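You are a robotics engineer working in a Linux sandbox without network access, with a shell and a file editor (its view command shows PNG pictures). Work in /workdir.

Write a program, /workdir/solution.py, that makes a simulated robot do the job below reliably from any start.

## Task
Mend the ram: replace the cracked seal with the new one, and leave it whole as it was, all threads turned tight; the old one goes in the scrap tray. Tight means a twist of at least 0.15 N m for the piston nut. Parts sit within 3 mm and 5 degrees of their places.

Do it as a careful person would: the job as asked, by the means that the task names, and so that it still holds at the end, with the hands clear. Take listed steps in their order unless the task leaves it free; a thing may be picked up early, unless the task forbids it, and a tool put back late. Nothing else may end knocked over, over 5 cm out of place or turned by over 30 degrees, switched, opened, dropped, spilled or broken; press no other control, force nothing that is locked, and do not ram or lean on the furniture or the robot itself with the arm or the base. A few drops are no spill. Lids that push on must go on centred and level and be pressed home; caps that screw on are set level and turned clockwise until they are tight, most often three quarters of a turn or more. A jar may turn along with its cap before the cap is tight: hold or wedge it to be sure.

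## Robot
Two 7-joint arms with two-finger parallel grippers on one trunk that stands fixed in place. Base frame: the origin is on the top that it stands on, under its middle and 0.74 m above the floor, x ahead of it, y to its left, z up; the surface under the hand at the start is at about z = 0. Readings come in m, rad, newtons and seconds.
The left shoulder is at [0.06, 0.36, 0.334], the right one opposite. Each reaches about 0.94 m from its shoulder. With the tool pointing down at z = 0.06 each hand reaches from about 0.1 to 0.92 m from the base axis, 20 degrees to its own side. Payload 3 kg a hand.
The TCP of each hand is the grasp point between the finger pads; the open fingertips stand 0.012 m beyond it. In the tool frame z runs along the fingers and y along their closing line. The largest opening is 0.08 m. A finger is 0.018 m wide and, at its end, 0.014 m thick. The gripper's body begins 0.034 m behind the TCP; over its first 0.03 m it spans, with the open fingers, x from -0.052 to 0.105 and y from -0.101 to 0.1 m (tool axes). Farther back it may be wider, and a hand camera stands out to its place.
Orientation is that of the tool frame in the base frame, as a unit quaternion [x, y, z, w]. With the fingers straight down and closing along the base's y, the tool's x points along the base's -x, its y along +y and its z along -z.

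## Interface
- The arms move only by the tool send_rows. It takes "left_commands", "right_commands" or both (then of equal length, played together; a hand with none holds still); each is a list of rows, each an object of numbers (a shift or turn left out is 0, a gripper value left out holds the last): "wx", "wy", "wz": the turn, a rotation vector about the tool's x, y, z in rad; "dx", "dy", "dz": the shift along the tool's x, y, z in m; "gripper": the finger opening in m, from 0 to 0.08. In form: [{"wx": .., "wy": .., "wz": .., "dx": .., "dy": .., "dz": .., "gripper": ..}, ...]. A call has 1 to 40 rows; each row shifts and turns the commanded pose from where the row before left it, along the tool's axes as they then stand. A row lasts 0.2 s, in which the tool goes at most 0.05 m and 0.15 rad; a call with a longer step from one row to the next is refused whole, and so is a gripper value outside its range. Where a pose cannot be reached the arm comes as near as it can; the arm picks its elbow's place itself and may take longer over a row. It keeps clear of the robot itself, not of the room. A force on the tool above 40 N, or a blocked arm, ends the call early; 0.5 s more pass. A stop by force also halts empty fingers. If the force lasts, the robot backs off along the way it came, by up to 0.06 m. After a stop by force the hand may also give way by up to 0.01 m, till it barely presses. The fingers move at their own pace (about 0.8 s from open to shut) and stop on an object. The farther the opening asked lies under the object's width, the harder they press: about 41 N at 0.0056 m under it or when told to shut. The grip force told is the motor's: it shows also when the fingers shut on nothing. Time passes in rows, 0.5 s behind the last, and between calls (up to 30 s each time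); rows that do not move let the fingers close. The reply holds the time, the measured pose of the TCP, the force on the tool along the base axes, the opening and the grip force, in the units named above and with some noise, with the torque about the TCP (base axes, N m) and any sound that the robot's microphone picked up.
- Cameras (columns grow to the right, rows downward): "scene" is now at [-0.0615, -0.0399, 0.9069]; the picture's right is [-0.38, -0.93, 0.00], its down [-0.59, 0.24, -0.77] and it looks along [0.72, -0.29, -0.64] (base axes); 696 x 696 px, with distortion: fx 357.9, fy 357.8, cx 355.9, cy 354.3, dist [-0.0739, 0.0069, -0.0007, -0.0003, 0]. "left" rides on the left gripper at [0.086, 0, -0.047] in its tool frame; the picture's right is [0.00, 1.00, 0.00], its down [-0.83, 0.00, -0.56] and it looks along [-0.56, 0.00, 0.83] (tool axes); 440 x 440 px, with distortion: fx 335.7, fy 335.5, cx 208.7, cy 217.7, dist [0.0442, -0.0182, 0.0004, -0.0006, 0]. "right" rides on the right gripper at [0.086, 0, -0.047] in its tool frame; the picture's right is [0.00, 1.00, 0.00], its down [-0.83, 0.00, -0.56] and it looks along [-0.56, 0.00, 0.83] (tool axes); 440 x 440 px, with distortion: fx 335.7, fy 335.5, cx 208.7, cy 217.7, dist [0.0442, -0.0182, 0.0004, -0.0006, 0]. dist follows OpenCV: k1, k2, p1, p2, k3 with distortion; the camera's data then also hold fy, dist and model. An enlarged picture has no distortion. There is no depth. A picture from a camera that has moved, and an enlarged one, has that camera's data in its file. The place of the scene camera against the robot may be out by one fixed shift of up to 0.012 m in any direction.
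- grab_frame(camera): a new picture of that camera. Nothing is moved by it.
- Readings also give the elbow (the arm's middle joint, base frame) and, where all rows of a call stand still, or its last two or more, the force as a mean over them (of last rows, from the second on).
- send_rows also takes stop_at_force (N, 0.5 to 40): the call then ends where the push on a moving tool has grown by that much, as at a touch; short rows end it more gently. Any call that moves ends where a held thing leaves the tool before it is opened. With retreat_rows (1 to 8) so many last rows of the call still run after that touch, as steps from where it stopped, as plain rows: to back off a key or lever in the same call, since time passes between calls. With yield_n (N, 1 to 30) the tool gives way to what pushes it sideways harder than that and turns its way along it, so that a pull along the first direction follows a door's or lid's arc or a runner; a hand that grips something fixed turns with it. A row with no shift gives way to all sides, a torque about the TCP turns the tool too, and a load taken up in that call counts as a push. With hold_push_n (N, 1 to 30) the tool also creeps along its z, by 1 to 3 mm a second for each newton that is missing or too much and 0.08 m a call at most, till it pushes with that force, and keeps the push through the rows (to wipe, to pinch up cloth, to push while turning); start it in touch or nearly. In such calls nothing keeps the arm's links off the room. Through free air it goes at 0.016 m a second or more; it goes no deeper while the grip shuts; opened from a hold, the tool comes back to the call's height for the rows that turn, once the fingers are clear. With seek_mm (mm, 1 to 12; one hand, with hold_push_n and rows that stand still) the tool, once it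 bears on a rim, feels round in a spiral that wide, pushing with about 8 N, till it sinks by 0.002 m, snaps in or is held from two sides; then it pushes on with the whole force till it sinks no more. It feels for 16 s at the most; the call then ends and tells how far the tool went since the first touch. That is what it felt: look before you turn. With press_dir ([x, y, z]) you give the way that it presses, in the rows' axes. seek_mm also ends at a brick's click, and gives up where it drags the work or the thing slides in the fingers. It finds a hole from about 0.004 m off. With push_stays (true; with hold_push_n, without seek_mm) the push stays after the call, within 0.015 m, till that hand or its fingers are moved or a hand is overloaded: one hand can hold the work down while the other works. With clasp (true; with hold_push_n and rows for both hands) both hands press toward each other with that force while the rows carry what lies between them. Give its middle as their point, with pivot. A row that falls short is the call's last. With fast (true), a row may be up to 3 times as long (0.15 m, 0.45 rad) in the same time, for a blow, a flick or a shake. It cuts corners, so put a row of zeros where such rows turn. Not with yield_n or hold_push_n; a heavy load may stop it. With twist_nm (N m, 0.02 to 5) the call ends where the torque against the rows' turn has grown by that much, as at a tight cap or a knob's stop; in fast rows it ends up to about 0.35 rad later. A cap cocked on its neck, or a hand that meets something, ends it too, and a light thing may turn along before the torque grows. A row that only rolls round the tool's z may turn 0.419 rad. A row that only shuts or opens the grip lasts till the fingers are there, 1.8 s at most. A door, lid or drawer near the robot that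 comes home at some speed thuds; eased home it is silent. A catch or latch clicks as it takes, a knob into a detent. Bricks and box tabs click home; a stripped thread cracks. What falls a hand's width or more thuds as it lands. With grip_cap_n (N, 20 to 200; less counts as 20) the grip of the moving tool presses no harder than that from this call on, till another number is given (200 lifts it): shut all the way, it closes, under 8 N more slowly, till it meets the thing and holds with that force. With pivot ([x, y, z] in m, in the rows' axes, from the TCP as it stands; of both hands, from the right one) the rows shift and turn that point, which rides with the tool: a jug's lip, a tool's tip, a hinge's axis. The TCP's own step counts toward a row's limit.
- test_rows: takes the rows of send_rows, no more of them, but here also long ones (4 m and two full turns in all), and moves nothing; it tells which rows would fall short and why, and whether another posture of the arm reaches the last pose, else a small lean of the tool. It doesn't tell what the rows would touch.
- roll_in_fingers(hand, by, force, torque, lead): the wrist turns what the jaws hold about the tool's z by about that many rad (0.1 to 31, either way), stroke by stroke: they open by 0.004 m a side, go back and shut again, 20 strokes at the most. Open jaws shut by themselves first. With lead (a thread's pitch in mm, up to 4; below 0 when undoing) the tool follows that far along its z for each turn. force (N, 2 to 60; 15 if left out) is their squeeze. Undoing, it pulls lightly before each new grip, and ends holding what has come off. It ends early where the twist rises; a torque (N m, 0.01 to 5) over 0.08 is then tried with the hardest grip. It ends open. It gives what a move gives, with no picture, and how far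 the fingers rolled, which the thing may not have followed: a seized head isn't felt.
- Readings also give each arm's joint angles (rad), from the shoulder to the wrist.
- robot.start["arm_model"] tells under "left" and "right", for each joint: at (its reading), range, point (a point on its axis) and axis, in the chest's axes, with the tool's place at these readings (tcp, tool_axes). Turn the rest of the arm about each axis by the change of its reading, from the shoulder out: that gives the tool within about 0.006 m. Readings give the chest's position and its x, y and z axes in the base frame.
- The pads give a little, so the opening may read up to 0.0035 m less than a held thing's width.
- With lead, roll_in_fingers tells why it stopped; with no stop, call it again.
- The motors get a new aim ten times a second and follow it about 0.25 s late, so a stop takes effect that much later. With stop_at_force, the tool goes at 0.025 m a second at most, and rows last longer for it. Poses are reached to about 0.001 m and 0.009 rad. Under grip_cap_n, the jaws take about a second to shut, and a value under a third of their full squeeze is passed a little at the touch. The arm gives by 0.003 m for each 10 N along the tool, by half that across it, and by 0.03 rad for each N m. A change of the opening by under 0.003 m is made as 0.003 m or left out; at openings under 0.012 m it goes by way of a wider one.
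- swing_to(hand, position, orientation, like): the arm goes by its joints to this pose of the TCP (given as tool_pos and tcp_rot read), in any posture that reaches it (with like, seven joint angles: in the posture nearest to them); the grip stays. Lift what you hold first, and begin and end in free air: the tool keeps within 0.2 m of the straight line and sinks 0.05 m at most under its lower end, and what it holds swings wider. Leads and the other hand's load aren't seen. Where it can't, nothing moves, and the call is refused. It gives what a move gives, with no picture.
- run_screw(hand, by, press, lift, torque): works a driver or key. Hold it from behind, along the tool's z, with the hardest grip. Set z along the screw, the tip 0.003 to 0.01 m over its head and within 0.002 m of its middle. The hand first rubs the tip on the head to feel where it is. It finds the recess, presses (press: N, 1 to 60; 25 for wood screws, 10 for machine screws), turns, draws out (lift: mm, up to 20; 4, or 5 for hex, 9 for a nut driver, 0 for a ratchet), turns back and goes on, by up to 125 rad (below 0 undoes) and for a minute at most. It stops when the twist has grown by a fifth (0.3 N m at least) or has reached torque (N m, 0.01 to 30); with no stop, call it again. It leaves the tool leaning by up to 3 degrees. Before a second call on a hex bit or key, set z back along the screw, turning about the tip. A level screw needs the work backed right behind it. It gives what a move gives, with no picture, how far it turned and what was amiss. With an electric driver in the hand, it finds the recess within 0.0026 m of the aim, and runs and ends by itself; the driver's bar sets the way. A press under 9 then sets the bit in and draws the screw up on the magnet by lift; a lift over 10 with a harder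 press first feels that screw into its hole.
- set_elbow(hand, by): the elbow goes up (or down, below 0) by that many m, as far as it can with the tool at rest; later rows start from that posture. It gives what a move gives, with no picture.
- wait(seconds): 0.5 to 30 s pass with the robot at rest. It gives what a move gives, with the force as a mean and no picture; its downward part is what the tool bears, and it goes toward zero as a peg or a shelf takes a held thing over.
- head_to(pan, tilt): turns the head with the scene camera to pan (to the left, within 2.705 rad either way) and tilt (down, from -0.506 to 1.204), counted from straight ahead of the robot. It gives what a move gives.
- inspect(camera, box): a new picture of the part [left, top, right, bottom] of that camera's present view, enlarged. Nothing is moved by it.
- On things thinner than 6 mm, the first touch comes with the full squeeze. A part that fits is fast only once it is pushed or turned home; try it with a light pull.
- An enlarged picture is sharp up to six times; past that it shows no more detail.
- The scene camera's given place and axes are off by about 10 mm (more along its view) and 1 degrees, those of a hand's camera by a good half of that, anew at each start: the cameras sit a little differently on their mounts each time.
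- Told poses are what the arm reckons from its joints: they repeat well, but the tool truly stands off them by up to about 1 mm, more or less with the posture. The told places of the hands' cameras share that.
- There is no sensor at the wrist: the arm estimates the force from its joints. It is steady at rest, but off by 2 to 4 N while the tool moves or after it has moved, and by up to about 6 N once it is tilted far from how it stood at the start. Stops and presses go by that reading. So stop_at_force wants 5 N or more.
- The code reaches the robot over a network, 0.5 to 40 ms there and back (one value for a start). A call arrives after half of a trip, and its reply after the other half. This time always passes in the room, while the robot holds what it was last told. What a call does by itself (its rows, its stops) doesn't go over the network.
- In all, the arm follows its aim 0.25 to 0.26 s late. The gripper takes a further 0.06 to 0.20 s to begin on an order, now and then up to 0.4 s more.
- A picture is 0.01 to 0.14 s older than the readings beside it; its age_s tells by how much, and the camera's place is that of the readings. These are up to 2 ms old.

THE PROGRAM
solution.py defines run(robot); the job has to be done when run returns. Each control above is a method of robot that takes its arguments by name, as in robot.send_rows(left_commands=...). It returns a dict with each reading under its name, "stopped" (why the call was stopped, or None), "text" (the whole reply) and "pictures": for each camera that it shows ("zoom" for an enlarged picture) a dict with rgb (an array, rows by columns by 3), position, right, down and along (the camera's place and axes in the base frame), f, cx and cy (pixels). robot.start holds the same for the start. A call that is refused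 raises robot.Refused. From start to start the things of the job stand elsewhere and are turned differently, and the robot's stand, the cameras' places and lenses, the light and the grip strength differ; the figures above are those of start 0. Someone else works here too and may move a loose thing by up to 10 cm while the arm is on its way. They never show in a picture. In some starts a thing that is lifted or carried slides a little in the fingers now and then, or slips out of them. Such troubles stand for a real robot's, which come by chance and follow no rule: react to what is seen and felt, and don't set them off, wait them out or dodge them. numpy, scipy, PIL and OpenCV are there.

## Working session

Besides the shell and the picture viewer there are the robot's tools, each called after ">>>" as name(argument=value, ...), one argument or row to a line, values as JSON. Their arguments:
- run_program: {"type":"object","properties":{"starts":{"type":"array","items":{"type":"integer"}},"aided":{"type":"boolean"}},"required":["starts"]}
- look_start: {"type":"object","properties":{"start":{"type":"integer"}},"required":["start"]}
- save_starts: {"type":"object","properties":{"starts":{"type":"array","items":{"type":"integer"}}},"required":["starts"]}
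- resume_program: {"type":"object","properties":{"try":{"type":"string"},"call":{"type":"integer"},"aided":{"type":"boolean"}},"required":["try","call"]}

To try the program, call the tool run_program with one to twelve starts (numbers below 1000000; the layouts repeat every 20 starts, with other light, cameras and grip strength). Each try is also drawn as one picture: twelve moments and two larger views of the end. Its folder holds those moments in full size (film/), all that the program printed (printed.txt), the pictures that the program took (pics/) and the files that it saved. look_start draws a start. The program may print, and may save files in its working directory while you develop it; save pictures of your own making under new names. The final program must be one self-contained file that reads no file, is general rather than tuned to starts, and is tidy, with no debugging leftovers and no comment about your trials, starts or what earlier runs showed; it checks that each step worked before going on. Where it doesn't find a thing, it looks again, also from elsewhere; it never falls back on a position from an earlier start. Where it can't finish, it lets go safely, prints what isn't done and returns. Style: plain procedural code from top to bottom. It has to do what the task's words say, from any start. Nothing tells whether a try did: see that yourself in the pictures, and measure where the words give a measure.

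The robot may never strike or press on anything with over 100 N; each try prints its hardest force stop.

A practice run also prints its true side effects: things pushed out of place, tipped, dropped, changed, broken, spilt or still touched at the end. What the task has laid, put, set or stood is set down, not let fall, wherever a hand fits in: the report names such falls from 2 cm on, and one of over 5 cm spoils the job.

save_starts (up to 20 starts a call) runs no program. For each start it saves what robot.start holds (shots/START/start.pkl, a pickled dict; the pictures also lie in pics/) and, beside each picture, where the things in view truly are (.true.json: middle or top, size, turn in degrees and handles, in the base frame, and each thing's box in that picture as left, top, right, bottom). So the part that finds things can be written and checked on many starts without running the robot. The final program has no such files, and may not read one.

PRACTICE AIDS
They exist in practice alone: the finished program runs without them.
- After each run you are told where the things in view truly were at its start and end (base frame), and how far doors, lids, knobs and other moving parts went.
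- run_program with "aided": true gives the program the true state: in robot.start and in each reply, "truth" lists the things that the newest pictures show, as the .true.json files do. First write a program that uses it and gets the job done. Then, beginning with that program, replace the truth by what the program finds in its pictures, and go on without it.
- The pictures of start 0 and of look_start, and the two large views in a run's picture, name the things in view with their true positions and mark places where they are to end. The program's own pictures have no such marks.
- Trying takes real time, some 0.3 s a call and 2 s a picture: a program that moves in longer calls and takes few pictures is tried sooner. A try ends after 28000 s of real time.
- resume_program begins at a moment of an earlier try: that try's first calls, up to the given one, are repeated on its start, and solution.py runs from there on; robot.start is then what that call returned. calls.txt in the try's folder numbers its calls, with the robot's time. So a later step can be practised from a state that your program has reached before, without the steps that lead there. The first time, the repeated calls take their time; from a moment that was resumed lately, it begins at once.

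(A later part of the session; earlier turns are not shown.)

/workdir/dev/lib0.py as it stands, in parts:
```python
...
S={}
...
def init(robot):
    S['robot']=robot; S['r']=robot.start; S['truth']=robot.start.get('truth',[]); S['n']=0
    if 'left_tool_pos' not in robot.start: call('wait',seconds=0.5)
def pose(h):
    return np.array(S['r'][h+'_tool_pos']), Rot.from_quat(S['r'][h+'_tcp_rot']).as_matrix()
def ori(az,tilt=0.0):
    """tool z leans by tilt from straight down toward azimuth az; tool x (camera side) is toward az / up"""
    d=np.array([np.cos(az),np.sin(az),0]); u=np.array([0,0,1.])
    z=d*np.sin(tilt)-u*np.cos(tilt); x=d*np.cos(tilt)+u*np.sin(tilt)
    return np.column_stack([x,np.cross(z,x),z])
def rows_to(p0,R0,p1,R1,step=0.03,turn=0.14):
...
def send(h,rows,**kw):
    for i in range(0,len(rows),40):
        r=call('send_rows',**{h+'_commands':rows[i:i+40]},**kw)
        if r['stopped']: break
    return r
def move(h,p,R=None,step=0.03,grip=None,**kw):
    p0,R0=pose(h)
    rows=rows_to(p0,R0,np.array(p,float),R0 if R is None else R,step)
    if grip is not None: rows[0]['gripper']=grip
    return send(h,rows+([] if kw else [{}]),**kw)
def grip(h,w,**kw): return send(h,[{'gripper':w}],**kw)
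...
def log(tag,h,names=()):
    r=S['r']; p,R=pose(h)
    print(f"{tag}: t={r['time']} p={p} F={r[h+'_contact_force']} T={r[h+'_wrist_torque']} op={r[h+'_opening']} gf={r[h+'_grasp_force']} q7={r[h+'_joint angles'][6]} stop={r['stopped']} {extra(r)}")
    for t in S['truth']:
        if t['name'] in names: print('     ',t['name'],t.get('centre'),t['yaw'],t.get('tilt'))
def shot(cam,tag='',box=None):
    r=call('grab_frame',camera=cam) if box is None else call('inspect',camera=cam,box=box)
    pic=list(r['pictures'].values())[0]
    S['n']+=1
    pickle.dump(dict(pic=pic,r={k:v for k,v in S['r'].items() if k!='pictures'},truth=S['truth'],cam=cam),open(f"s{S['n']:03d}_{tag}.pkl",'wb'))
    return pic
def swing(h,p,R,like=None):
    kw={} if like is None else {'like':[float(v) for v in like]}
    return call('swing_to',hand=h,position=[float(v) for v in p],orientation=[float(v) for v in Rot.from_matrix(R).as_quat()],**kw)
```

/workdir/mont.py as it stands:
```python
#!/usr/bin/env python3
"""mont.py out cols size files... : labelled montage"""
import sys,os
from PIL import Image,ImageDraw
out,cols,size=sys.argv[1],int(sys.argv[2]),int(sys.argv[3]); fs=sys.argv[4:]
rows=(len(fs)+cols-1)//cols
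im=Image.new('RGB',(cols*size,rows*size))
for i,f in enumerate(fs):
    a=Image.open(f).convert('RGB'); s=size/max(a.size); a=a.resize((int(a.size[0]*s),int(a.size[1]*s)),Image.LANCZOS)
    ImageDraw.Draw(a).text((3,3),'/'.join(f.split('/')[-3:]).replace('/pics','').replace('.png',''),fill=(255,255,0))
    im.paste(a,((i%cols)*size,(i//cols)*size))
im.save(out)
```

View /workdir/v/a.png

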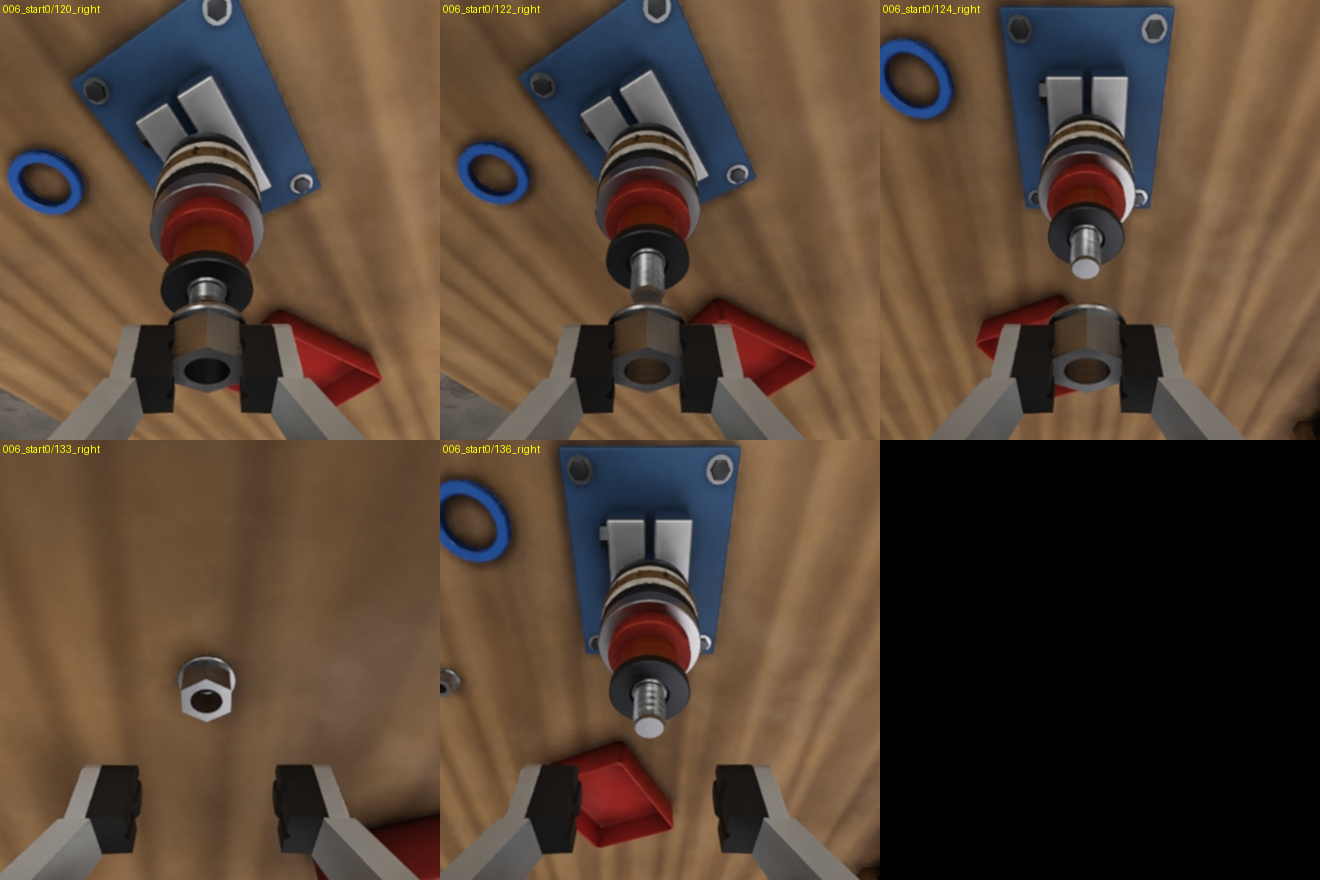

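```bash
cd /workdir/dev && cat > kin.py <<'E'
def arm(h):
    m=S['model'][h]
    return dict(at=np.array(m['at']),rng=np.array(m['range']),pt=np.array(m['point'])+S['chest'],ax=np.array(m['axis'])/np.linalg.norm(m['axis'],axis=1)[:,None],tcp=np.array(m['tcp'])+S['chest'],R=np.array(m['tool_axes']).T)
def rodr(a,t):
    K=np.array([[0,-a[2],a[1]],[a[2],0,-a[0]],[-a[1],a[0],0]])
    return np.eye(3)+np.sin(t)*K+(1-np.cos(t))*K@K
def fk(A,q):
    R=np.eye(3);t=np.zeros(3);P=[];X=[]
    for i in range(7):
        P.append(R@A['pt'][i]+t);X.append(R@A['ax'][i])
        Ri=rodr(A['ax'][i],q[i]-A['at'][i])
        t=t+R@(A['pt'][i]-Ri@A['pt'][i]);R=R@Ri
    return R@A['tcp']+t,R@A['R'],np.array(P),np.array(X)
def ik(A,p,R,q0,n=60):
    q=np.array(q0,float);lo,hi=A['rng'].T;mid=(lo+hi)/2;half=(hi-lo)/2
    for it in range(n):
        pp,RR,P,X=fk(A,q)
        e=np.r_[p-pp,Rot.from_matrix(R@RR.T).as_rotvec()*0.3]
        J=np.vstack([np.cross(X,pp-P).T,X.T*0.3])
        Jp=J.T@np.linalg.inv(J@J.T+1e-4*np.eye(6))
        u=(q-mid)/half
        g=-0.3*u**7-0.1*np.array([0,0,q[2],0,0,0,0])
        dq=Jp@e+(np.eye(7)-Jp@J)@g*(it<n-8)
        dq*=min(1,0.4/np.abs(dq).max())
        q=np.clip(q+dq,lo,hi)
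    return q,np.linalg.norm(e)
E
cat lib0.py kin.py > /tmp/t.py; cat >> /tmp/t.py <<'E'
d=pickle.load(open('/workdir/shots/0/start.pkl','rb'));S['model']=d['arm_model'];S['chest']=np.array(d['chest position'])
for c in [(0.55,-0.06),(0.29,-0.2),(0.19,-0.15),(0.29,0)]:
  for h in ('right','left'):
    A=arm(h); sh=A['pt'][0]; a0=np.arctan2(c[1]-sh[1],c[0]-sh[0])
    print(c,h,'dist',np.hypot(c[1]-sh[1],c[0]-sh[0]),np.degrees(a0))
    for da in range(-180,180,30):
        best=None
        for q7 in (-2.8,-1,1):
            q0=np.array([a0*(1 if h=='right' else -1),0.2,0,2.2,0,1.2,q7])
            q,e=ik(A,np.array([*c,0.09]),ori(a0+np.radians(da),np.radians(55)),q0)
            m=np.minimum(q-A['rng'][:,0],A['rng'][:,1]-q).min()
            if e<1e-3 and (best is None or m>best[0]): best=(m,q)
        if best: P=fk(A,best[1])[2]; print('   ',da,'margin %.2f'%best[0],best[1].round(2),'elbow',P[3].round(2),'wrist',P[4].round(2))
E
python3 /tmp/t.py
```

```text
(0.55, -0.06) right dist 0.5744057973245048 31.473540711589592
    -180 margin 0.62 [ 0.55  1.11 -0.01  0.99  0.    2.01 -0.  ] elbow [ 0.33 -0.19  0.4 ] wrist [0.65 0.   0.28]
    -150 margin 0.72 [ 0.7   1.01 -0.03  1.19 -0.32  1.85 -0.34] elbow [ 0.3  -0.16  0.43] wrist [0.58 0.06 0.28]
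    -120 margin 0.91 [ 0.79  0.82 -0.03  1.56 -0.63  1.53 -0.55] elbow [ 0.26 -0.16  0.49] wrist [0.5  0.07 0.27]
    -90 margin 1.09 [ 0.8   0.64 -0.01  1.91 -1.02  1.19 -0.63] elbow [ 0.24 -0.18  0.54] wrist [0.44 0.02 0.27]
    -60 margin 0.88 [ 0.73  0.51  0.    2.16 -1.54  0.88 -0.6 ] elbow [ 0.23 -0.21  0.57] wrist [ 0.41 -0.04  0.27]
    -30 margin 0.62 [ 0.67  0.44 -0.05  2.25 -2.24  0.61 -0.41] elbow [ 0.23 -0.23  0.58] wrist [ 0.43 -0.1   0.27]
    30 margin 0.62 [0.45 0.44 0.03 2.25 2.24 0.61 0.42] elbow [ 0.25 -0.27  0.58] wrist [ 0.46 -0.15  0.27]
    60 margin 0.88 [ 0.37  0.51 -0.    2.16  1.54  0.88  0.6 ] elbow [ 0.27 -0.28  0.57] wrist [ 0.5  -0.19  0.27]
    90 margin 1.09 [0.3  0.64 0.01 1.91 1.02 1.19 0.63] elbow [ 0.3  -0.28  0.54] wrist [ 0.57 -0.2   0.27]
    120 margin 0.91 [0.33 0.82 0.   1.56 0.65 1.54 0.54] elbow [ 0.33 -0.27  0.49] wrist [ 0.64 -0.16  0.27]
    150 margin 0.72 [0.42 1.01 0.01 1.19 0.33 1.85 0.33] elbow [ 0.34 -0.23  0.43] wrist [ 0.67 -0.09  0.28]
(0.55, -0.06) left dist 0.6453572808917554 -40.61381326081006
    -120 margin 0.67 [0.5  1.06 0.   1.12 0.66 1.69 0.66] elbow [0.34 0.21 0.42] wrist [0.65 0.03 0.27]
    -90 margin 0.93 [0.48 0.8  0.   1.62 1.   1.25 0.75] elbow [0.31 0.23 0.49] wrist [0.59 0.08 0.26]
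    -60 margin 1.09 [ 0.55  0.64 -0.    1.92  1.48  0.88  0.73] elbow [0.28 0.23 0.54] wrist [0.52 0.08 0.26]
    -30 margin 0.72 [0.61 0.58 0.06 2.01 2.15 0.53 0.54] elbow [0.26 0.22 0.55] wrist [0.47 0.04 0.27]
    0 margin 0.07 [-0.19  0.86  0.86  2.01 -2.79  0.48 -0.96] elbow [0.34 0.35 0.5 ] wrist [0.49 0.09 0.25]
    30 margin 0.72 [ 0.8   0.58 -0.05  2.01 -2.15  0.54 -0.55] elbow [0.23 0.19 0.55] wrist [0.43 0.01 0.27]
    60 margin 1.09 [ 0.87  0.64  0.    1.92 -1.48  0.88 -0.73] elbow [0.23 0.17 0.54] wrist [ 0.41 -0.05  0.26]
    90 margin 0.93 [ 0.94  0.8  -0.01  1.62 -0.99  1.25 -0.75] elbow [0.23 0.13 0.49] wrist [ 0.42 -0.12  0.26]
    120 margin 0.67 [ 0.93  1.06 -0.03  1.12 -0.64  1.68 -0.67] elbow [0.25 0.11 0.42] wrist [ 0.47 -0.18  0.27]
(0.29, -0.2) right dist 0.28003931866793275 34.819377439600046
    -180 margin 0.60 [ 0.64  0.33 -0.03  2.43  0.01  1.34 -0.01] elbow [ 0.21 -0.25  0.61] wrist [ 0.39 -0.13  0.28]
    -150 margin 0.56 [ 0.77  0.3   0.02  2.48 -0.29  1.3  -0.12] elbow [ 0.18 -0.24  0.61] wrist [ 0.33 -0.09  0.28]
    -120 margin 0.42 [ 0.91  0.23  0.03  2.61 -0.62  1.2  -0.2 ] elbow [ 0.15 -0.24  0.62] wrist [ 0.26 -0.08  0.28]
    -90 margin 0.25 [ 1.    0.13  0.04  2.79 -1.02  1.07 -0.22] elbow [ 0.12 -0.25  0.64] wrist [ 0.21 -0.11  0.28]
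    -60 margin 0.07 [ 0.98  0.03  0.06  2.97 -1.56  0.96 -0.18] elbow [ 0.11 -0.28  0.65] wrist [ 0.18 -0.16  0.28]
    60 margin 0.07 [ 0.19  0.03 -0.02  2.97  1.56  0.96  0.18] elbow [ 0.15 -0.34  0.65] wrist [ 0.28 -0.32  0.28]
    90 margin 0.25 [ 0.21  0.13 -0.03  2.79  1.02  1.07  0.22] elbow [ 0.18 -0.34  0.64] wrist [ 0.34 -0.31  0.28]
    120 margin 0.42 [ 0.3   0.23 -0.03  2.61  0.62  1.2   0.2 ] elbow [ 0.21 -0.32  0.62] wrist [ 0.39 -0.27  0.28]
    150 margin 0.56 [ 0.45  0.3  -0.02  2.48  0.29  1.3   0.12] elbow [ 0.22 -0.29  0.61] wrist [ 0.41 -0.2   0.28]
(0.29, -0.2) left dist 0.6054469588659275 -67.6836927597432
    -150 margin 0.56 [1.05 1.17 0.01 0.89 0.34 1.98 0.38] elbow [0.22 0.08 0.38] wrist [ 0.41 -0.25  0.28]
    -120 margin 0.82 [0.97 0.91 0.   1.39 0.65 1.6  0.59] elbow [0.23 0.11 0.46] wrist [ 0.42 -0.17  0.27]
    -90 margin 1.02 [0.94 0.71 0.01 1.79 1.01 1.22 0.68] elbow [0.22 0.14 0.52] wrist [ 0.39 -0.1   0.26]
    -60 margin 0.98 [1.01 0.56 0.   2.06 1.52 0.88 0.65] elbow [0.19 0.16 0.56] wrist [ 0.33 -0.06  0.27]
    -30 margin 0.66 [1.08 0.5  0.04 2.15 2.21 0.58 0.47] elbow [0.16 0.16 0.57] wrist [ 0.27 -0.07  0.27]
    0 margin 0.02 [ 0.2   0.8   0.9   2.16 -2.85  0.53 -0.88] elbow [0.3  0.24 0.52] wrist [ 0.3  -0.05  0.25]
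    30 margin 0.66 [ 1.3   0.5  -0.06  2.15 -2.21  0.57 -0.46] elbow [0.13 0.15 0.57] wrist [ 0.22 -0.09  0.27]
    60 margin 0.98 [ 1.34  0.56  0.01  2.06 -1.52  0.88 -0.65] elbow [0.11 0.13 0.56] wrist [ 0.17 -0.13  0.27]
    90 margin 1.02 [ 1.43  0.71 -0.02  1.79 -1.    1.21 -0.68] elbow [0.1  0.1  0.52] wrist [ 0.15 -0.2   0.26]
    120 margin 0.82 [ 1.4   0.91 -0.02  1.39 -0.64  1.59 -0.59] elbow [0.11 0.06 0.46] wrist [ 0.17 -0.27  0.27]
    150 margin 0.56 [ 1.32  1.17 -0.02  0.89 -0.34  1.98 -0.39] elbow [0.14 0.05 0.38] wrist [ 0.24 -0.32  0.28]
(0.19, -0.15) right dist 0.24684412085362697 58.24803830631462
    -180 margin 0.49 [ 1.01  0.27  0.01  2.54 -0.    1.29  0.  ] elbow [ 0.15 -0.22  0.62] wrist [ 0.25 -0.05  0.28]
    -150 margin 0.45 [ 1.18  0.24  0.02  2.59 -0.29  1.26 -0.1 ] elbow [ 0.12 -0.21  0.62] wrist [ 0.18 -0.03  0.28]
    -120 margin 0.33 [ 1.34  0.18  0.04  2.71 -0.61  1.17 -0.17] elbow [ 0.09 -0.23  0.63] wrist [ 0.12 -0.05  0.28]
    -90 margin 0.16 [ 1.43  0.09  0.07  2.87 -1.    1.06 -0.18] elbow [ 0.07 -0.25  0.64] wrist [ 0.08 -0.1   0.28]
    90 margin 0.16 [ 0.57  0.09 -0.03  2.87  0.99  1.05  0.18] elbow [ 0.15 -0.3   0.64] wrist [ 0.28 -0.23  0.28]
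    120 margin 0.33 [ 0.69  0.18 -0.03  2.71  0.6   1.17  0.17] elbow [ 0.17 -0.27  0.63] wrist [ 0.31 -0.17  0.28]
    150 margin 0.45 [ 0.84  0.24 -0.02  2.59  0.29  1.26  0.1 ] elbow [ 0.17 -0.24  0.62] wrist [ 0.3  -0.1   0.28]
(0.19, -0.15) left dist 0.5263801098065921 -75.71295874882192
    -180 margin 0.83 [ 1.32  0.9   0.    1.37 -0.    1.83  0.  ] elbow [0.13 0.07 0.47] wrist [ 0.22 -0.27  0.28]
    -150 margin 0.89 [1.18 0.84 0.01 1.5  0.32 1.72 0.29] elbow [0.17 0.09 0.48] wrist [ 0.29 -0.22  0.28]
    -120 margin 1.03 [1.09 0.7  0.   1.78 0.64 1.46 0.47] elbow [0.18 0.12 0.52] wrist [ 0.32 -0.15  0.27]
    -90 margin 0.96 [ 1.08  0.54 -0.02  2.08  1.05  1.17  0.55] elbow [0.17 0.15 0.56] wrist [ 0.3  -0.07  0.27]
    -60 margin 0.73 [1.1  0.42 0.02 2.31 1.57 0.88 0.52] elbow [0.15 0.18 0.59] wrist [ 0.25 -0.03  0.27]
    -30 margin 0.57 [1.21 0.36 0.03 2.4  2.29 0.67 0.34] elbow [0.12 0.18 0.6 ] wrist [ 0.19 -0.02  0.28]
    30 margin 0.57 [ 1.42  0.36 -0.01  2.4  -2.29  0.67 -0.35] elbow [0.09 0.18 0.6 ] wrist [ 0.13 -0.04  0.28]
    60 margin 0.73 [ 1.52  0.42  0.    2.31 -1.58  0.89 -0.52] elbow [0.07 0.16 0.59] wrist [ 0.08 -0.07  0.27]
    90 margin 0.96 [ 1.53  0.54  0.05  2.07 -1.06  1.18 -0.54] elbow [0.06 0.13 0.56] wrist [ 0.06 -0.14  0.27]
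    120 margin 1.03 [ 1.54  0.7   0.01  1.78 -0.65  1.47 -0.47] elbow [0.07 0.09 0.52] wrist [ 0.07 -0.21  0.27]
    150 margin 0.89 [ 1.46  0.84 -0.01  1.5  -0.32  1.72 -0.29] elbow [0.09 0.07 0.48] wrist [ 0.13 -0.26  0.28]
(0.29, 0) right dist 0.42706207979636873 57.43002552849341
    -180 margin 1.10 [ 1.01  0.63 -0.01  1.88  0.    1.59 -0.  ] elbow [ 0.19 -0.15  0.54] wrist [0.35 0.1  0.28]
    -150 margin 1.08 [ 1.13  0.59  0.02  1.96 -0.32  1.52 -0.2 ] elbow [ 0.16 -0.14  0.55] wrist [0.28 0.12 0.28]
    -120 margin 0.88 [ 1.23  0.49  0.03  2.15 -0.65  1.35 -0.35] elbow [ 0.13 -0.15  0.57] wrist [0.21 0.09 0.28]
    -90 margin 0.65 [ 1.28  0.37  0.03  2.39 -1.06  1.12 -0.41] elbow [ 0.11 -0.18  0.6 ] wrist [0.17 0.04 0.27]
    -60 margin 0.45 [ 1.26  0.26  0.    2.59 -1.62  0.91 -0.36] elbow [ 0.11 -0.21  0.62] wrist [ 0.17 -0.03  0.28]
    -30 margin 0.34 [ 1.15  0.19 -0.01  2.7  -2.33  0.77 -0.22] elbow [ 0.12 -0.23  0.63] wrist [ 0.19 -0.07  0.28]
    30 margin 0.34 [0.85 0.19 0.02 2.7  2.33 0.77 0.22] elbow [ 0.15 -0.25  0.63] wrist [ 0.27 -0.12  0.28]
    60 margin 0.45 [0.73 0.26 0.01 2.59 1.62 0.91 0.36] elbow [ 0.18 -0.25  0.62] wrist [ 0.32 -0.12  0.28]
    90 margin 0.65 [ 0.72  0.37 -0.02  2.39  1.06  1.12  0.41] elbow [ 0.2  -0.24  0.6 ] wrist [ 0.38 -0.1   0.27]
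    120 margin 0.88 [ 0.77  0.49 -0.02  2.15  0.65  1.35  0.35] elbow [ 0.22 -0.21  0.57] wrist [ 0.41 -0.04  0.28]
    150 margin 1.08 [ 0.87  0.59 -0.02  1.96  0.32  1.52  0.2 ] elbow [ 0.22 -0.17  0.55] wrist [0.4  0.04 0.28]
(0.29, 0) left dist 0.4272306402869532 -57.444464564558615
    -180 margin 1.10 [ 1.01  0.63 -0.01  1.88  0.    1.59 -0.  ] elbow [0.2  0.15 0.54] wrist [ 0.35 -0.1   0.28]
    -150 margin 1.08 [ 0.87  0.59 -0.02  1.96  0.32  1.52  0.2 ] elbow [0.22 0.17 0.55] wrist [ 0.4  -0.04  0.28]
    -120 margin 0.88 [ 0.77  0.49 -0.02  2.15  0.65  1.35  0.35] elbow [0.22 0.21 0.57] wrist [0.41 0.04 0.28]
    -90 margin 0.65 [ 0.72  0.37 -0.02  2.39  1.06  1.12  0.41] elbow [0.2  0.24 0.6 ] wrist [0.38 0.1  0.27]
    -60 margin 0.45 [0.73 0.26 0.01 2.59 1.62 0.91 0.36] elbow [0.18 0.25 0.62] wrist [0.32 0.12 0.28]
    -30 margin 0.34 [0.85 0.19 0.02 2.7  2.33 0.77 0.22] elbow [0.15 0.25 0.63] wrist [0.27 0.12 0.28]
    30 margin 0.34 [ 1.15  0.19 -0.01  2.7  -2.33  0.77 -0.22] elbow [0.12 0.23 0.63] wrist [0.19 0.07 0.28]
    60 margin 0.45 [ 1.26  0.26  0.    2.59 -1.62  0.91 -0.36] elbow [0.11 0.21 0.62] wrist [0.17 0.03 0.28]
    90 margin 0.65 [ 1.28  0.37  0.03  2.39 -1.06  1.12 -0.41] elbow [0.11 0.18 0.6 ] wrist [ 0.17 -0.04  0.27]
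    120 margin 0.88 [ 1.23  0.49  0.03  2.15 -0.65  1.35 -0.35] elbow [0.13 0.15 0.57] wrist [ 0.21 -0.09  0.28]
    150 margin 1.08 [ 1.13  0.59  0.02  1.96 -0.32  1.52 -0.2 ] elbow [0.16 0.14 0.55] wrist [ 0.28 -0.12  0.28]
```

```bash
cd /workdir/dev && cat > e1.py <<'E'
TH=np.radians(55)
def tcp_for(corner,az,th=TH):
    R=ori(az,th); return np.array(corner)-R@np.array([-0.009,0,0.012])
def run(robot):
    init(robot); h='right'
    c=np.array([0.55,-0.06,0]); az=np.pi/2; R=ori(az,TH)
    move(h,[0.45,-0.28,0.2])
    r=swing(h,tcp_for([0.45,-0.28,0.1],az),R,like=[0.37,0.51,0,2.16,1.54,0.88,0.6]); log('sw',h); print(r['right_joint angles'])
    move(h,tcp_for([0.45,-0.28,0.02],az),R,grip=0.04); log('low',h); print(S['r']['right_joint angles'])
    move(h,tcp_for([0.45,-0.28,-0.01],az),R,step=0.002,stop_at_force=6); log('touch',h); shot('scene','touch')
    move(h,tcp_for([0.45,-0.28,0.2],az),R)
    parts=[('thick washer',0.1455,0.005,0.032),('cushion sleeve',0.1255,0.02,0.026),('buffer ring',0.1165,0.009,0.038),('piston plate',0.1065,0.01,0.049),('guide ring',0.098,0.008,0.05),('backing ring',0.092,0.006,0.051),('cracked seal',0.082,0.01,0.051)]
    spots=[(0.62,-0.32),(0.56,-0.32),(0.50,-0.32),(0.43,-0.32),(0.36,-0.30),(0.42,-0.2),(0.34,-0.2)]
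    allN=[p[0] for p in parts]
    for i,((n,z0,t,w),sp) in enumerate(zip(parts,spots)):
        N=allN[i:i+2]; up=0.004 if t>0.015 else 0.001
        move(h,tcp_for(c+[0,0,0.19],az),R,grip=w+0.014); print(S['r']['right_joint angles'])
        move(h,tcp_for(c+[0,0,z0+up],az),R,step=0.02);move(h,tcp_for(c+[0,0,z0+up],az),R); log('at '+n,h); shot(h,'at')
        grip(h,0.0); log('grip',h,N)
        for k in range(3):
            send(h,rows_to(*pose(h),pose(h)[0]+[0,0,0.004],pose(h)[1],0.002)+[{},{}]); log('pull',h,N)
        move(h,tcp_for(c+[0,0,0.18],az),R,step=0.01); log('off',h,N); shot(h,'off')
        move(h,tcp_for([*sp,0.19],az),R); move(h,tcp_for([*sp,0.012],az),R)
        move(h,tcp_for([*sp,-0.005],az),R,step=0.002,stop_at_force=6); log('touch',h,N[:1])
        grip(h,w+0.012)
        move(h,tcp_for([*sp,0.03],az),R); shot(h,'laid'); log('laid',h,N[:1])
        move(h,tcp_for([*sp,0.19],az),R)
E
cat lib0.py e1.py > ../solution.py; sed -i "s/print(f\"{tag}: t={r\['time'\]} p={p} F={r\[h+'_contact_force'\]} T={r\[h+'_wrist_torque'\]} op={r\[h+'_opening'\]} gf={r\[h+'_grasp_force'\]} q7={r\[h+'_joint angles'\]\[6\]} stop={r\['stopped'\]} {extra(r)}\")/print(f\"{tag}: t={r['time']} p={p} F={r[h+'_contact_force']} op={r[h+'_opening']} gf={r[h+'_grasp_force']} {extra(r)[:110]}\")/" lib0.py; grep -n 'print(f' lib0.py; cat >> lib0.py <<'E'
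import builtins
def print(*a):
    with open('log.txt','a') as f: builtins.print(*a,file=f)
E
cat lib0.py e1.py > ../solution.py
```

```text
45:    print(f"{tag}: t={r['time']} p={p} F={r[h+'_contact_force']} op={r[h+'_opening']} gf={r[h+'_grasp_force']} {extra(r)[:110]}")
```

>>> resume_program(
  try="006_start0",
  call=110,
  aided=true,
)

```text
start 0: the program ran to its end; ended at 335 s after 125 calls; force stops 0; side effects: none; picture: runs/007_start0/film.png
truly, at the start (base frame, m): piston body middle [0.55, -0.06, 0.083], turned 0.0 degrees; guide ring middle [0.55, -0.06, 0.072], turned 0.0 degrees; backing ring middle [0.55, -0.06, 0.079], turned 0.0 degrees; new seal middle [0.52, -0.183, 0.005], turned -76.0 degrees; backing ring middle [0.55, -0.06, 0.095], turned 0.0 degrees; guide ring middle [0.55, -0.06, 0.102], turned 0.0 degrees; piston plate middle [0.55, -0.06, 0.112], turned 0.0 degrees; buffer ring middle [0.55, -0.06, 0.121], turned 0.0 degrees; cushion sleeve middle [0.55, -0.06, 0.135], turned 0.0 degrees; thick washer middle [0.55, -0.06, 0.148], turned 0.0 degrees; piston nut middle [0.55, -0.06, 0.157], turned 0.0 degrees; cracked seal middle [0.55, -0.06, 0.087], turned 0.0 degrees; ram scrap top [0.828, -0.108, 0.004], turned 26.0 degrees; leaflet middle [0.569, 0.271, 0.133], turned 18.0 degrees
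truly, at the end (base frame, m): piston body middle [0.538, -0.058, 0.181], turned -45.0 degrees; new seal middle [0.52, -0.183, 0.005], turned -76.0 degrees; backing ring middle [0.42, -0.2, 0.003], turned 0.0 degrees; guide ring middle [0.361, -0.301, 0.004], turned 0.0 degrees; piston nut middle [0.66, -0.25, 0.007], turned 90.0 degrees; cracked seal middle [0.534, -0.057, 0.186], turned -48.0 degrees; ram scrap top [0.828, -0.108, 0.004], turned 26.0 degrees; seal block middle [0.293, 0.023, 0.008], turned -35.0 degrees; leaflet middle [0.569, 0.271, 0.133], turned 18.0 degrees
```

```bash
cd /workdir; cut -c1-170 runs/007_start0/log.txt
```

```text
sw: t=163.9 p=[ 0.4505 -0.2845  0.1146] F=[-3.2, -5.7, 3.0] op=0.0403 gf=0.0 
[0.094, 0.202, -0.229, 2.574, 1.239, 1.089, 0.412]
low: t=165.3 p=[ 0.45   -0.2847  0.0334] F=[-2.1, -7.1, 2.4] op=0.0403 gf=0.1 
[0.072, 0.466, -0.187, 2.477, 1.36, 1.075, 0.227]
touch: t=168.0 p=[ 0.4503 -0.285   0.0169] F=[-2.0, -6.1, 2.6] op=0.0403 gf=0.0 stopped in row 11 (right hand): the force on the tool changed by as much as was asked; the
[0.325, 0.229, 0.037, 2.248, 1.408, 0.881, 0.831]
at thick washer: t=175.0 p=[ 0.5496 -0.0648  0.1601] F=[-2.3, -6.6, 2.2] op=0.0464 gf=0.1 
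grip: t=176.5 p=[ 0.5497 -0.0649  0.1601] F=[-2.2, -6.6, 2.2] op=0.0307 gf=41.0 
      cushion sleeve [0.55, -0.06, 0.136] 0.0 0
      thick washer [0.55, -0.06, 0.148] 0.0 0
pull: t=178.1 p=[ 0.5495 -0.0649  0.1642] F=[-2.4, -5.9, 0.4] op=0.0307 gf=40.7 
      cushion sleeve [0.55, -0.06, 0.136] 0.0 0
      thick washer [0.55, -0.06, 0.152] 0.0 0
pull: t=179.6 p=[ 0.5496 -0.0648  0.1687] F=[-2.1, -6.3, 1.2] op=0.0307 gf=40.5 
      cushion sleeve [0.55, -0.06, 0.136] 0.0 0
      thick washer [0.55, -0.06, 0.157] 0.0 0
pull: t=181.2 p=[ 0.5497 -0.0646  0.173 ] F=[-2.8, -6.1, 1.1] op=0.0307 gf=41.0 
      cushion sleeve [0.55, -0.06, 0.136] 0.0 0
      thick washer [0.55, -0.06, 0.161] 0.0 0
off: t=182.5 p=[ 0.5499 -0.0649  0.1942] F=[-2.8, -7.1, 0.9] op=0.0307 gf=41.2 
      cushion sleeve [0.55, -0.06, 0.136] 0.0 0
      thick washer [0.55, -0.06, 0.182] 0.0 0
touch: t=189.0 p=[ 0.6206 -0.325   0.0165] F=[-1.2, -5.5, 1.4] op=0.0307 gf=41.3 stopped in row 7 (right hand): the force on the tool changed by as much as was asked; the
      thick washer [0.62, -0.32, 0.004] 0.0 0
laid: t=190.9 p=[ 0.6193 -0.3247  0.0448] F=[-1.4, -6.2, 2.1] op=0.0437 gf=0.0 
      thick washer [0.62, -0.32, 0.003] 0.0 0
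[0.288, 0.234, 0.077, 2.25, 1.401, 0.874, 0.833]
at cushion sleeve: t=197.8 p=[ 0.5506 -0.0642  0.1438] F=[-1.8, -5.8, 2.5] op=0.0397 gf=0.1 
grip: t=199.0 p=[ 0.5504 -0.064   0.1439] F=[-2.8, -5.8, 3.1] op=0.0253 gf=40.9 
      buffer ring [0.55, -0.06, 0.121] 0.0 0
      cushion sleeve [0.55, -0.06, 0.136] 0.0 0
pull: t=200.5 p=[ 0.5506 -0.0642  0.1476] F=[-1.3, -5.4, 0.5] op=0.0253 gf=41.5 
      buffer ring [0.55, -0.06, 0.121] 0.0 0
      cushion sleeve [0.55, -0.06, 0.139] 0.0 0
pull: t=202.1 p=[ 0.5503 -0.064   0.1517] F=[-1.7, -6.0, 1.5] op=0.0253 gf=40.9 
      buffer ring [0.55, -0.06, 0.121] 0.0 0
      cushion sleeve [0.55, -0.06, 0.143] 0.0 0
pull: t=203.6 p=[ 0.5501 -0.0639  0.1559] F=[-3.0, -5.8, 0.8] op=0.0253 gf=41.3 
      buffer ring [0.55, -0.06, 0.121] 0.0 0
      cushion sleeve [0.55, -0.06, 0.148] 0.0 0
off: t=205.2 p=[ 0.5501 -0.0656  0.1942] F=[-2.6, -6.3, 1.0] op=0.0253 gf=40.9 
      buffer ring [0.55, -0.06, 0.121] 0.0 0
      cushion sleeve [0.55, -0.062, 0.186] 0.0 0
touch: t=211.5 p=[ 0.5608 -0.3253  0.0184] F=[-1.9, -5.1, 1.1] op=0.0253 gf=40.9 stopped in row 6 (right hand): the force on the tool changed by as much as was asked; the
      cushion sleeve [0.561, -0.321, 0.01] 0.0 0
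laid: t=213.4 p=[ 0.56   -0.3236  0.0444] F=[-1.4, -5.0, 0.1] op=0.0382 gf=0.2 
      cushion sleeve [0.561, -0.321, 0.01] 0.0 0
[0.279, 0.23, 0.084, 2.246, 1.398, 0.869, 0.843]
at buffer ring: t=220.5 p=[ 0.55   -0.0647  0.1314] F=[-2.2, -6.8, 3.4] op=0.0522 gf=0.0 
grip: t=222.0 p=[ 0.55   -0.0648  0.1315] F=[-2.3, -6.7, 3.6] op=0.0366 gf=40.9 
      piston plate [0.55, -0.06, 0.112] 0.0 0
      buffer ring [0.55, -0.06, 0.121] 0.0 0
pull: t=223.5 p=[ 0.55   -0.0649  0.1352] F=[-2.3, -6.7, 1.5] op=0.0366 gf=41.2 
      piston plate [0.55, -0.06, 0.112] 0.0 0
      buffer ring [0.55, -0.06, 0.125] 0.0 0
pull: t=225.1 p=[ 0.5502 -0.065   0.1395] F=[-1.8, -7.0, 1.6] op=0.0366 gf=40.9 
      piston plate [0.55, -0.06, 0.112] 0.0 0
      buffer ring [0.55, -0.06, 0.129] 0.0 0
pull: t=226.6 p=[ 0.5496 -0.0649  0.1441] F=[-2.1, -6.0, 1.9] op=0.0366 gf=41.2 
      piston plate [0.55, -0.06, 0.112] 0.0 0
      buffer ring [0.55, -0.06, 0.134] 0.0 0
off: t=228.6 p=[ 0.5504 -0.0651  0.1938] F=[-2.2, -7.0, 1.6] op=0.0366 gf=40.8 
      piston plate [0.55, -0.06, 0.112] 0.0 0
      buffer ring [0.55, -0.06, 0.184] 0.0 0
touch: t=235.1 p=[ 0.5006 -0.3245  0.0165] F=[-2.9, -6.3, 2.7] op=0.0366 gf=41.0 stopped in row 7 (right hand): the force on the tool changed by as much as was asked; the
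      buffer ring [0.5, -0.32, 0.006] 0.0 0
laid: t=237.2 p=[ 0.4995 -0.3251  0.0439] F=[-2.6, -6.9, 1.4] op=0.0498 gf=0.1 
      buffer ring [0.501, -0.32, 0.005] 0.0 0
[0.281, 0.232, 0.082, 2.248, 1.393, 0.871, 0.84]
at piston plate: t=244.4 p=[ 0.5492 -0.0649  0.1218] F=[-1.9, -6.9, 3.0] op=0.0627 gf=0.0 
grip: t=246.1 p=[ 0.5495 -0.0649  0.1219] F=[-2.4, -6.8, 2.5] op=0.0482 gf=40.7 
      guide ring [0.55, -0.06, 0.072] 0.0 0
      guide ring [0.55, -0.06, 0.102] 0.0 0
      piston plate [0.55, -0.06, 0.112] 0.0 0
pull: t=247.5 p=[ 0.5496 -0.0646  0.1256] F=[-1.5, -7.1, 0.4] op=0.0482 gf=40.3 
      guide ring [0.55, -0.06, 0.072] 0.0 0
      guide ring [0.55, -0.06, 0.102] 0.0 0
      piston plate [0.55, -0.06, 0.115] 0.0 0
pull: t=249.0 p=[ 0.5495 -0.0645  0.1292] F=[-1.0, -7.7, -0.3] op=0.0482 gf=40.6 
      guide ring [0.55, -0.06, 0.072] 0.0 0
      guide ring [0.55, -0.06, 0.102] 0.0 0
      piston plate [0.55, -0.06, 0.119] 0.0 0
pull: t=250.6 p=[ 0.5496 -0.0645  0.1335] F=[-2.1, -6.7, 0.1] op=0.0482 gf=41.1 
      guide ring [0.55, -0.06, 0.072] 0.0 0
      guide ring [0.55, -0.06, 0.102] 0.0 0
      piston plate [0.55, -0.06, 0.123] 0.0 0
off: t=252.7 p=[ 0.5497 -0.0653  0.1943] F=[-2.6, -7.8, -0.1] op=0.0482 gf=41.0 
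      guide ring [0.55, -0.06, 0.072] 0.0 0
      guide ring [0.55, -0.06, 0.102] 0.0 0
      piston plate [0.55, -0.061, 0.184] 0.0 0
touch: t=259.4 p=[ 0.43   -0.3252  0.0167] F=[-1.8, -8.0, 1.3] op=0.0482 gf=41.0 stopped in row 7 (right hand): the force on the tool changed by as much as was asked; the
      piston plate [0.43, -0.321, 0.006] 0.0 1
laid: t=261.3 p=[ 0.4303 -0.3242  0.0437] F=[-1.0, -7.1, 0.8] op=0.0611 gf=0.1 
      piston plate [0.43, -0.321, 0.005] 0.0 0
[0.279, 0.23, 0.084, 2.246, 1.393, 0.874, 0.845]
at guide ring: t=268.7 p=[ 0.5503 -0.0644  0.1141] F=[-2.6, -8.0, 2.2] op=0.0642 gf=0.0 
grip: t=270.4 p=[ 0.5503 -0.0645  0.1141] F=[-2.6, -7.9, 2.4] op=0.0486 gf=41.3 
      guide ring [0.55, -0.06, 0.072] 0.0 0
      backing ring [0.55, -0.06, 0.095] 0.0 0
      guide ring [0.55, -0.06, 0.102] 0.0 0
pull: t=272.0 p=[ 0.5502 -0.0645  0.1173] F=[-2.3, -7.6, 1.4] op=0.0486 gf=41.0 
      guide ring [0.55, -0.06, 0.072] 0.0 0
      backing ring [0.55, -0.06, 0.095] 0.0 0
      guide ring [0.55, -0.06, 0.105] 0.0 0
pull: t=273.5 p=[ 0.5504 -0.0644  0.1213] F=[-1.3, -7.1, 1.0] op=0.0486 gf=41.1 
      guide ring [0.55, -0.06, 0.072] 0.0 0
      backing ring [0.55, -0.06, 0.095] 0.0 0
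      guide ring [0.55, -0.06, 0.11] 0.0 0
pull: t=274.9 p=[ 0.5502 -0.0644  0.1252] F=[-2.2, -6.1, 0.0] op=0.0486 gf=41.1 
      guide ring [0.55, -0.06, 0.072] 0.0 0
      backing ring [0.55, -0.06, 0.095] 0.0 0
      guide ring [0.55, -0.06, 0.113] 0.0 0
off: t=277.0 p=[ 0.5492 -0.0647  0.1945] F=[-2.7, -6.5, 1.9] op=0.0486 gf=41.1 
      guide ring [0.55, -0.06, 0.072] 0.0 0
      backing ring [0.55, -0.06, 0.095] 0.0 0
      guide ring [0.549, -0.06, 0.183] 0.0 0
touch: t=283.9 p=[ 0.3609 -0.3053  0.0167] F=[-1.2, -4.9, 2.9] op=0.0486 gf=40.9 stopped in row 7 (right hand): the force on the tool changed by as much as was asked; the
      guide ring [0.55, -0.06, 0.072] 0.0 0
      guide ring [0.361, -0.301, 0.005] 0.0 0
laid: t=286.0 p=[ 0.3592 -0.3034  0.0447] F=[-1.7, -6.4, 1.8] op=0.0618 gf=0.1 
      guide ring [0.55, -0.06, 0.072] 0.0 0
      guide ring [0.361, -0.301, 0.004] 0.0 0
[0.291, 0.232, 0.07, 2.244, 1.396, 0.887, 0.84]
at backing ring: t=293.6 p=[ 0.5503 -0.0655  0.1067] F=[-1.8, -7.2, 1.9] op=0.0646 gf=0.0 
grip: t=295.3 p=[ 0.5502 -0.0654  0.1067] F=[-1.7, -7.0, 1.9] op=0.0493 gf=41.4 
      backing ring [0.55, -0.06, 0.095] 0.0 0
      cracked seal [0.55, -0.06, 0.087] 0.0 0
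pull: t=296.9 p=[ 0.5503 -0.0655  0.1107] F=[-2.5, -6.7, 2.1] op=0.0493 gf=40.8 
      backing ring [0.551, -0.06, 0.099] 0.0 0
      cracked seal [0.55, -0.06, 0.087] 0.0 0
pull: t=298.4 p=[ 0.5506 -0.0654  0.1151] F=[-2.3, -6.6, 1.6] op=0.0493 gf=41.0 
      backing ring [0.55, -0.06, 0.103] 0.0 0
      cracked seal [0.55, -0.06, 0.087] 0.0 0
pull: t=300.0 p=[ 0.5507 -0.0654  0.1192] F=[-1.8, -6.4, 1.3] op=0.0493 gf=40.7 
      backing ring [0.551, -0.06, 0.107] 0.0 0
      cracked seal [0.55, -0.06, 0.087] 0.0 0
off: t=302.3 p=[ 0.5499 -0.0652  0.1942] F=[-1.5, -6.0, 1.0] op=0.0493 gf=40.8 
      backing ring [0.55, -0.06, 0.182] 0.0 0
      cracked seal [0.55, -0.06, 0.087] 0.0 0
touch: t=308.4 p=[ 0.4202 -0.2056  0.0165] F=[-2.8, -7.3, 3.9] op=0.0493 gf=40.9 stopped in row 7 (right hand): the force on the tool changed by as much as was asked; the
      backing ring [0.42, -0.2, 0.005] 0.0 1
laid: t=310.3 p=[ 0.4199 -0.2044  0.0444] F=[-1.3, -5.9, 0.7] op=0.0634 gf=0.0 
      backing ring [0.42, -0.2, 0.003] 0.0 0
[0.288, 0.23, 0.073, 2.25, 1.398, 0.878, 0.836]
at cracked seal: t=317.4 p=[ 0.55   -0.0642  0.0967] F=[-1.1, -6.2, 2.3] op=0.0634 gf=0.1 
grip: t=318.9 p=[ 0.55   -0.0643  0.0967] F=[-0.9, -6.2, 2.7] op=0.0499 gf=41.0 
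      cracked seal [0.55, -0.06, 0.087] 0.0 0
pull: t=320.4 p=[ 0.5504 -0.064   0.1   ] F=[0.0, -6.1, -2.6] op=0.0499 gf=40.7 
      cracked seal [0.55, -0.06, 0.09] 0.0 0
pull: t=322.0 p=[ 0.5497 -0.0649  0.1047] F=[-0.4, -6.5, -3.0] op=0.0499 gf=41.0 
      cracked seal [0.55, -0.061, 0.095] 0.0 0
pull: t=323.5 p=[ 0.5503 -0.0641  0.109 ] F=[-1.3, -6.7, -3.0] op=0.0499 gf=40.8 
      cracked seal [0.55, -0.06, 0.099] 0.0 0
off: t=326.1 p=[ 0.5494 -0.0648  0.1942] F=[-2.8, -6.7, -2.6] op=0.0499 gf=41.1 
      cracked seal [0.55, -0.061, 0.185] 0.0 0
touch: t=331.2 p=[ 0.3405 -0.2045  0.0203] F=[-2.7, -7.1, 2.7] op=0.0 gf=23.2 stopped in row 5 (right hand): the force on the tool changed by as much as was asked; the co
      cracked seal [0.534, -0.057, 0.186] -48.0 30
laid: t=333.5 p=[ 0.3398 -0.2048  0.0443] F=[-2.7, -6.4, 1.1] op=0.0626 gf=0.1 
      cracked seal [0.534, -0.057, 0.186] -48.0 30
```

```bash
cd /workdir; ls runs/007_start0/pics | grep png | tr '\n' ' '; ./mont.py v/a.png 4 350 $(ls runs/007_start0/pics/*right.png | tail -21 | sed -n '1,3p;7,21p') $(ls runs/007_start0/pics/*scene.png | tail -1) runs/007_start0/film/11*
```

```text
137_right.png 143_scene.png 148_right.png 155_right.png 162_right.png 167_right.png 174_right.png 181_right.png 186_right.png 193_right.png 200_right.png 205_right.png 212_right.png 218_right.png 224_right.png 230_right.png 237_right.png 242_right.png 249_right.png 255_right.png 261_right.png 267_right.png 274_right.png 
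```

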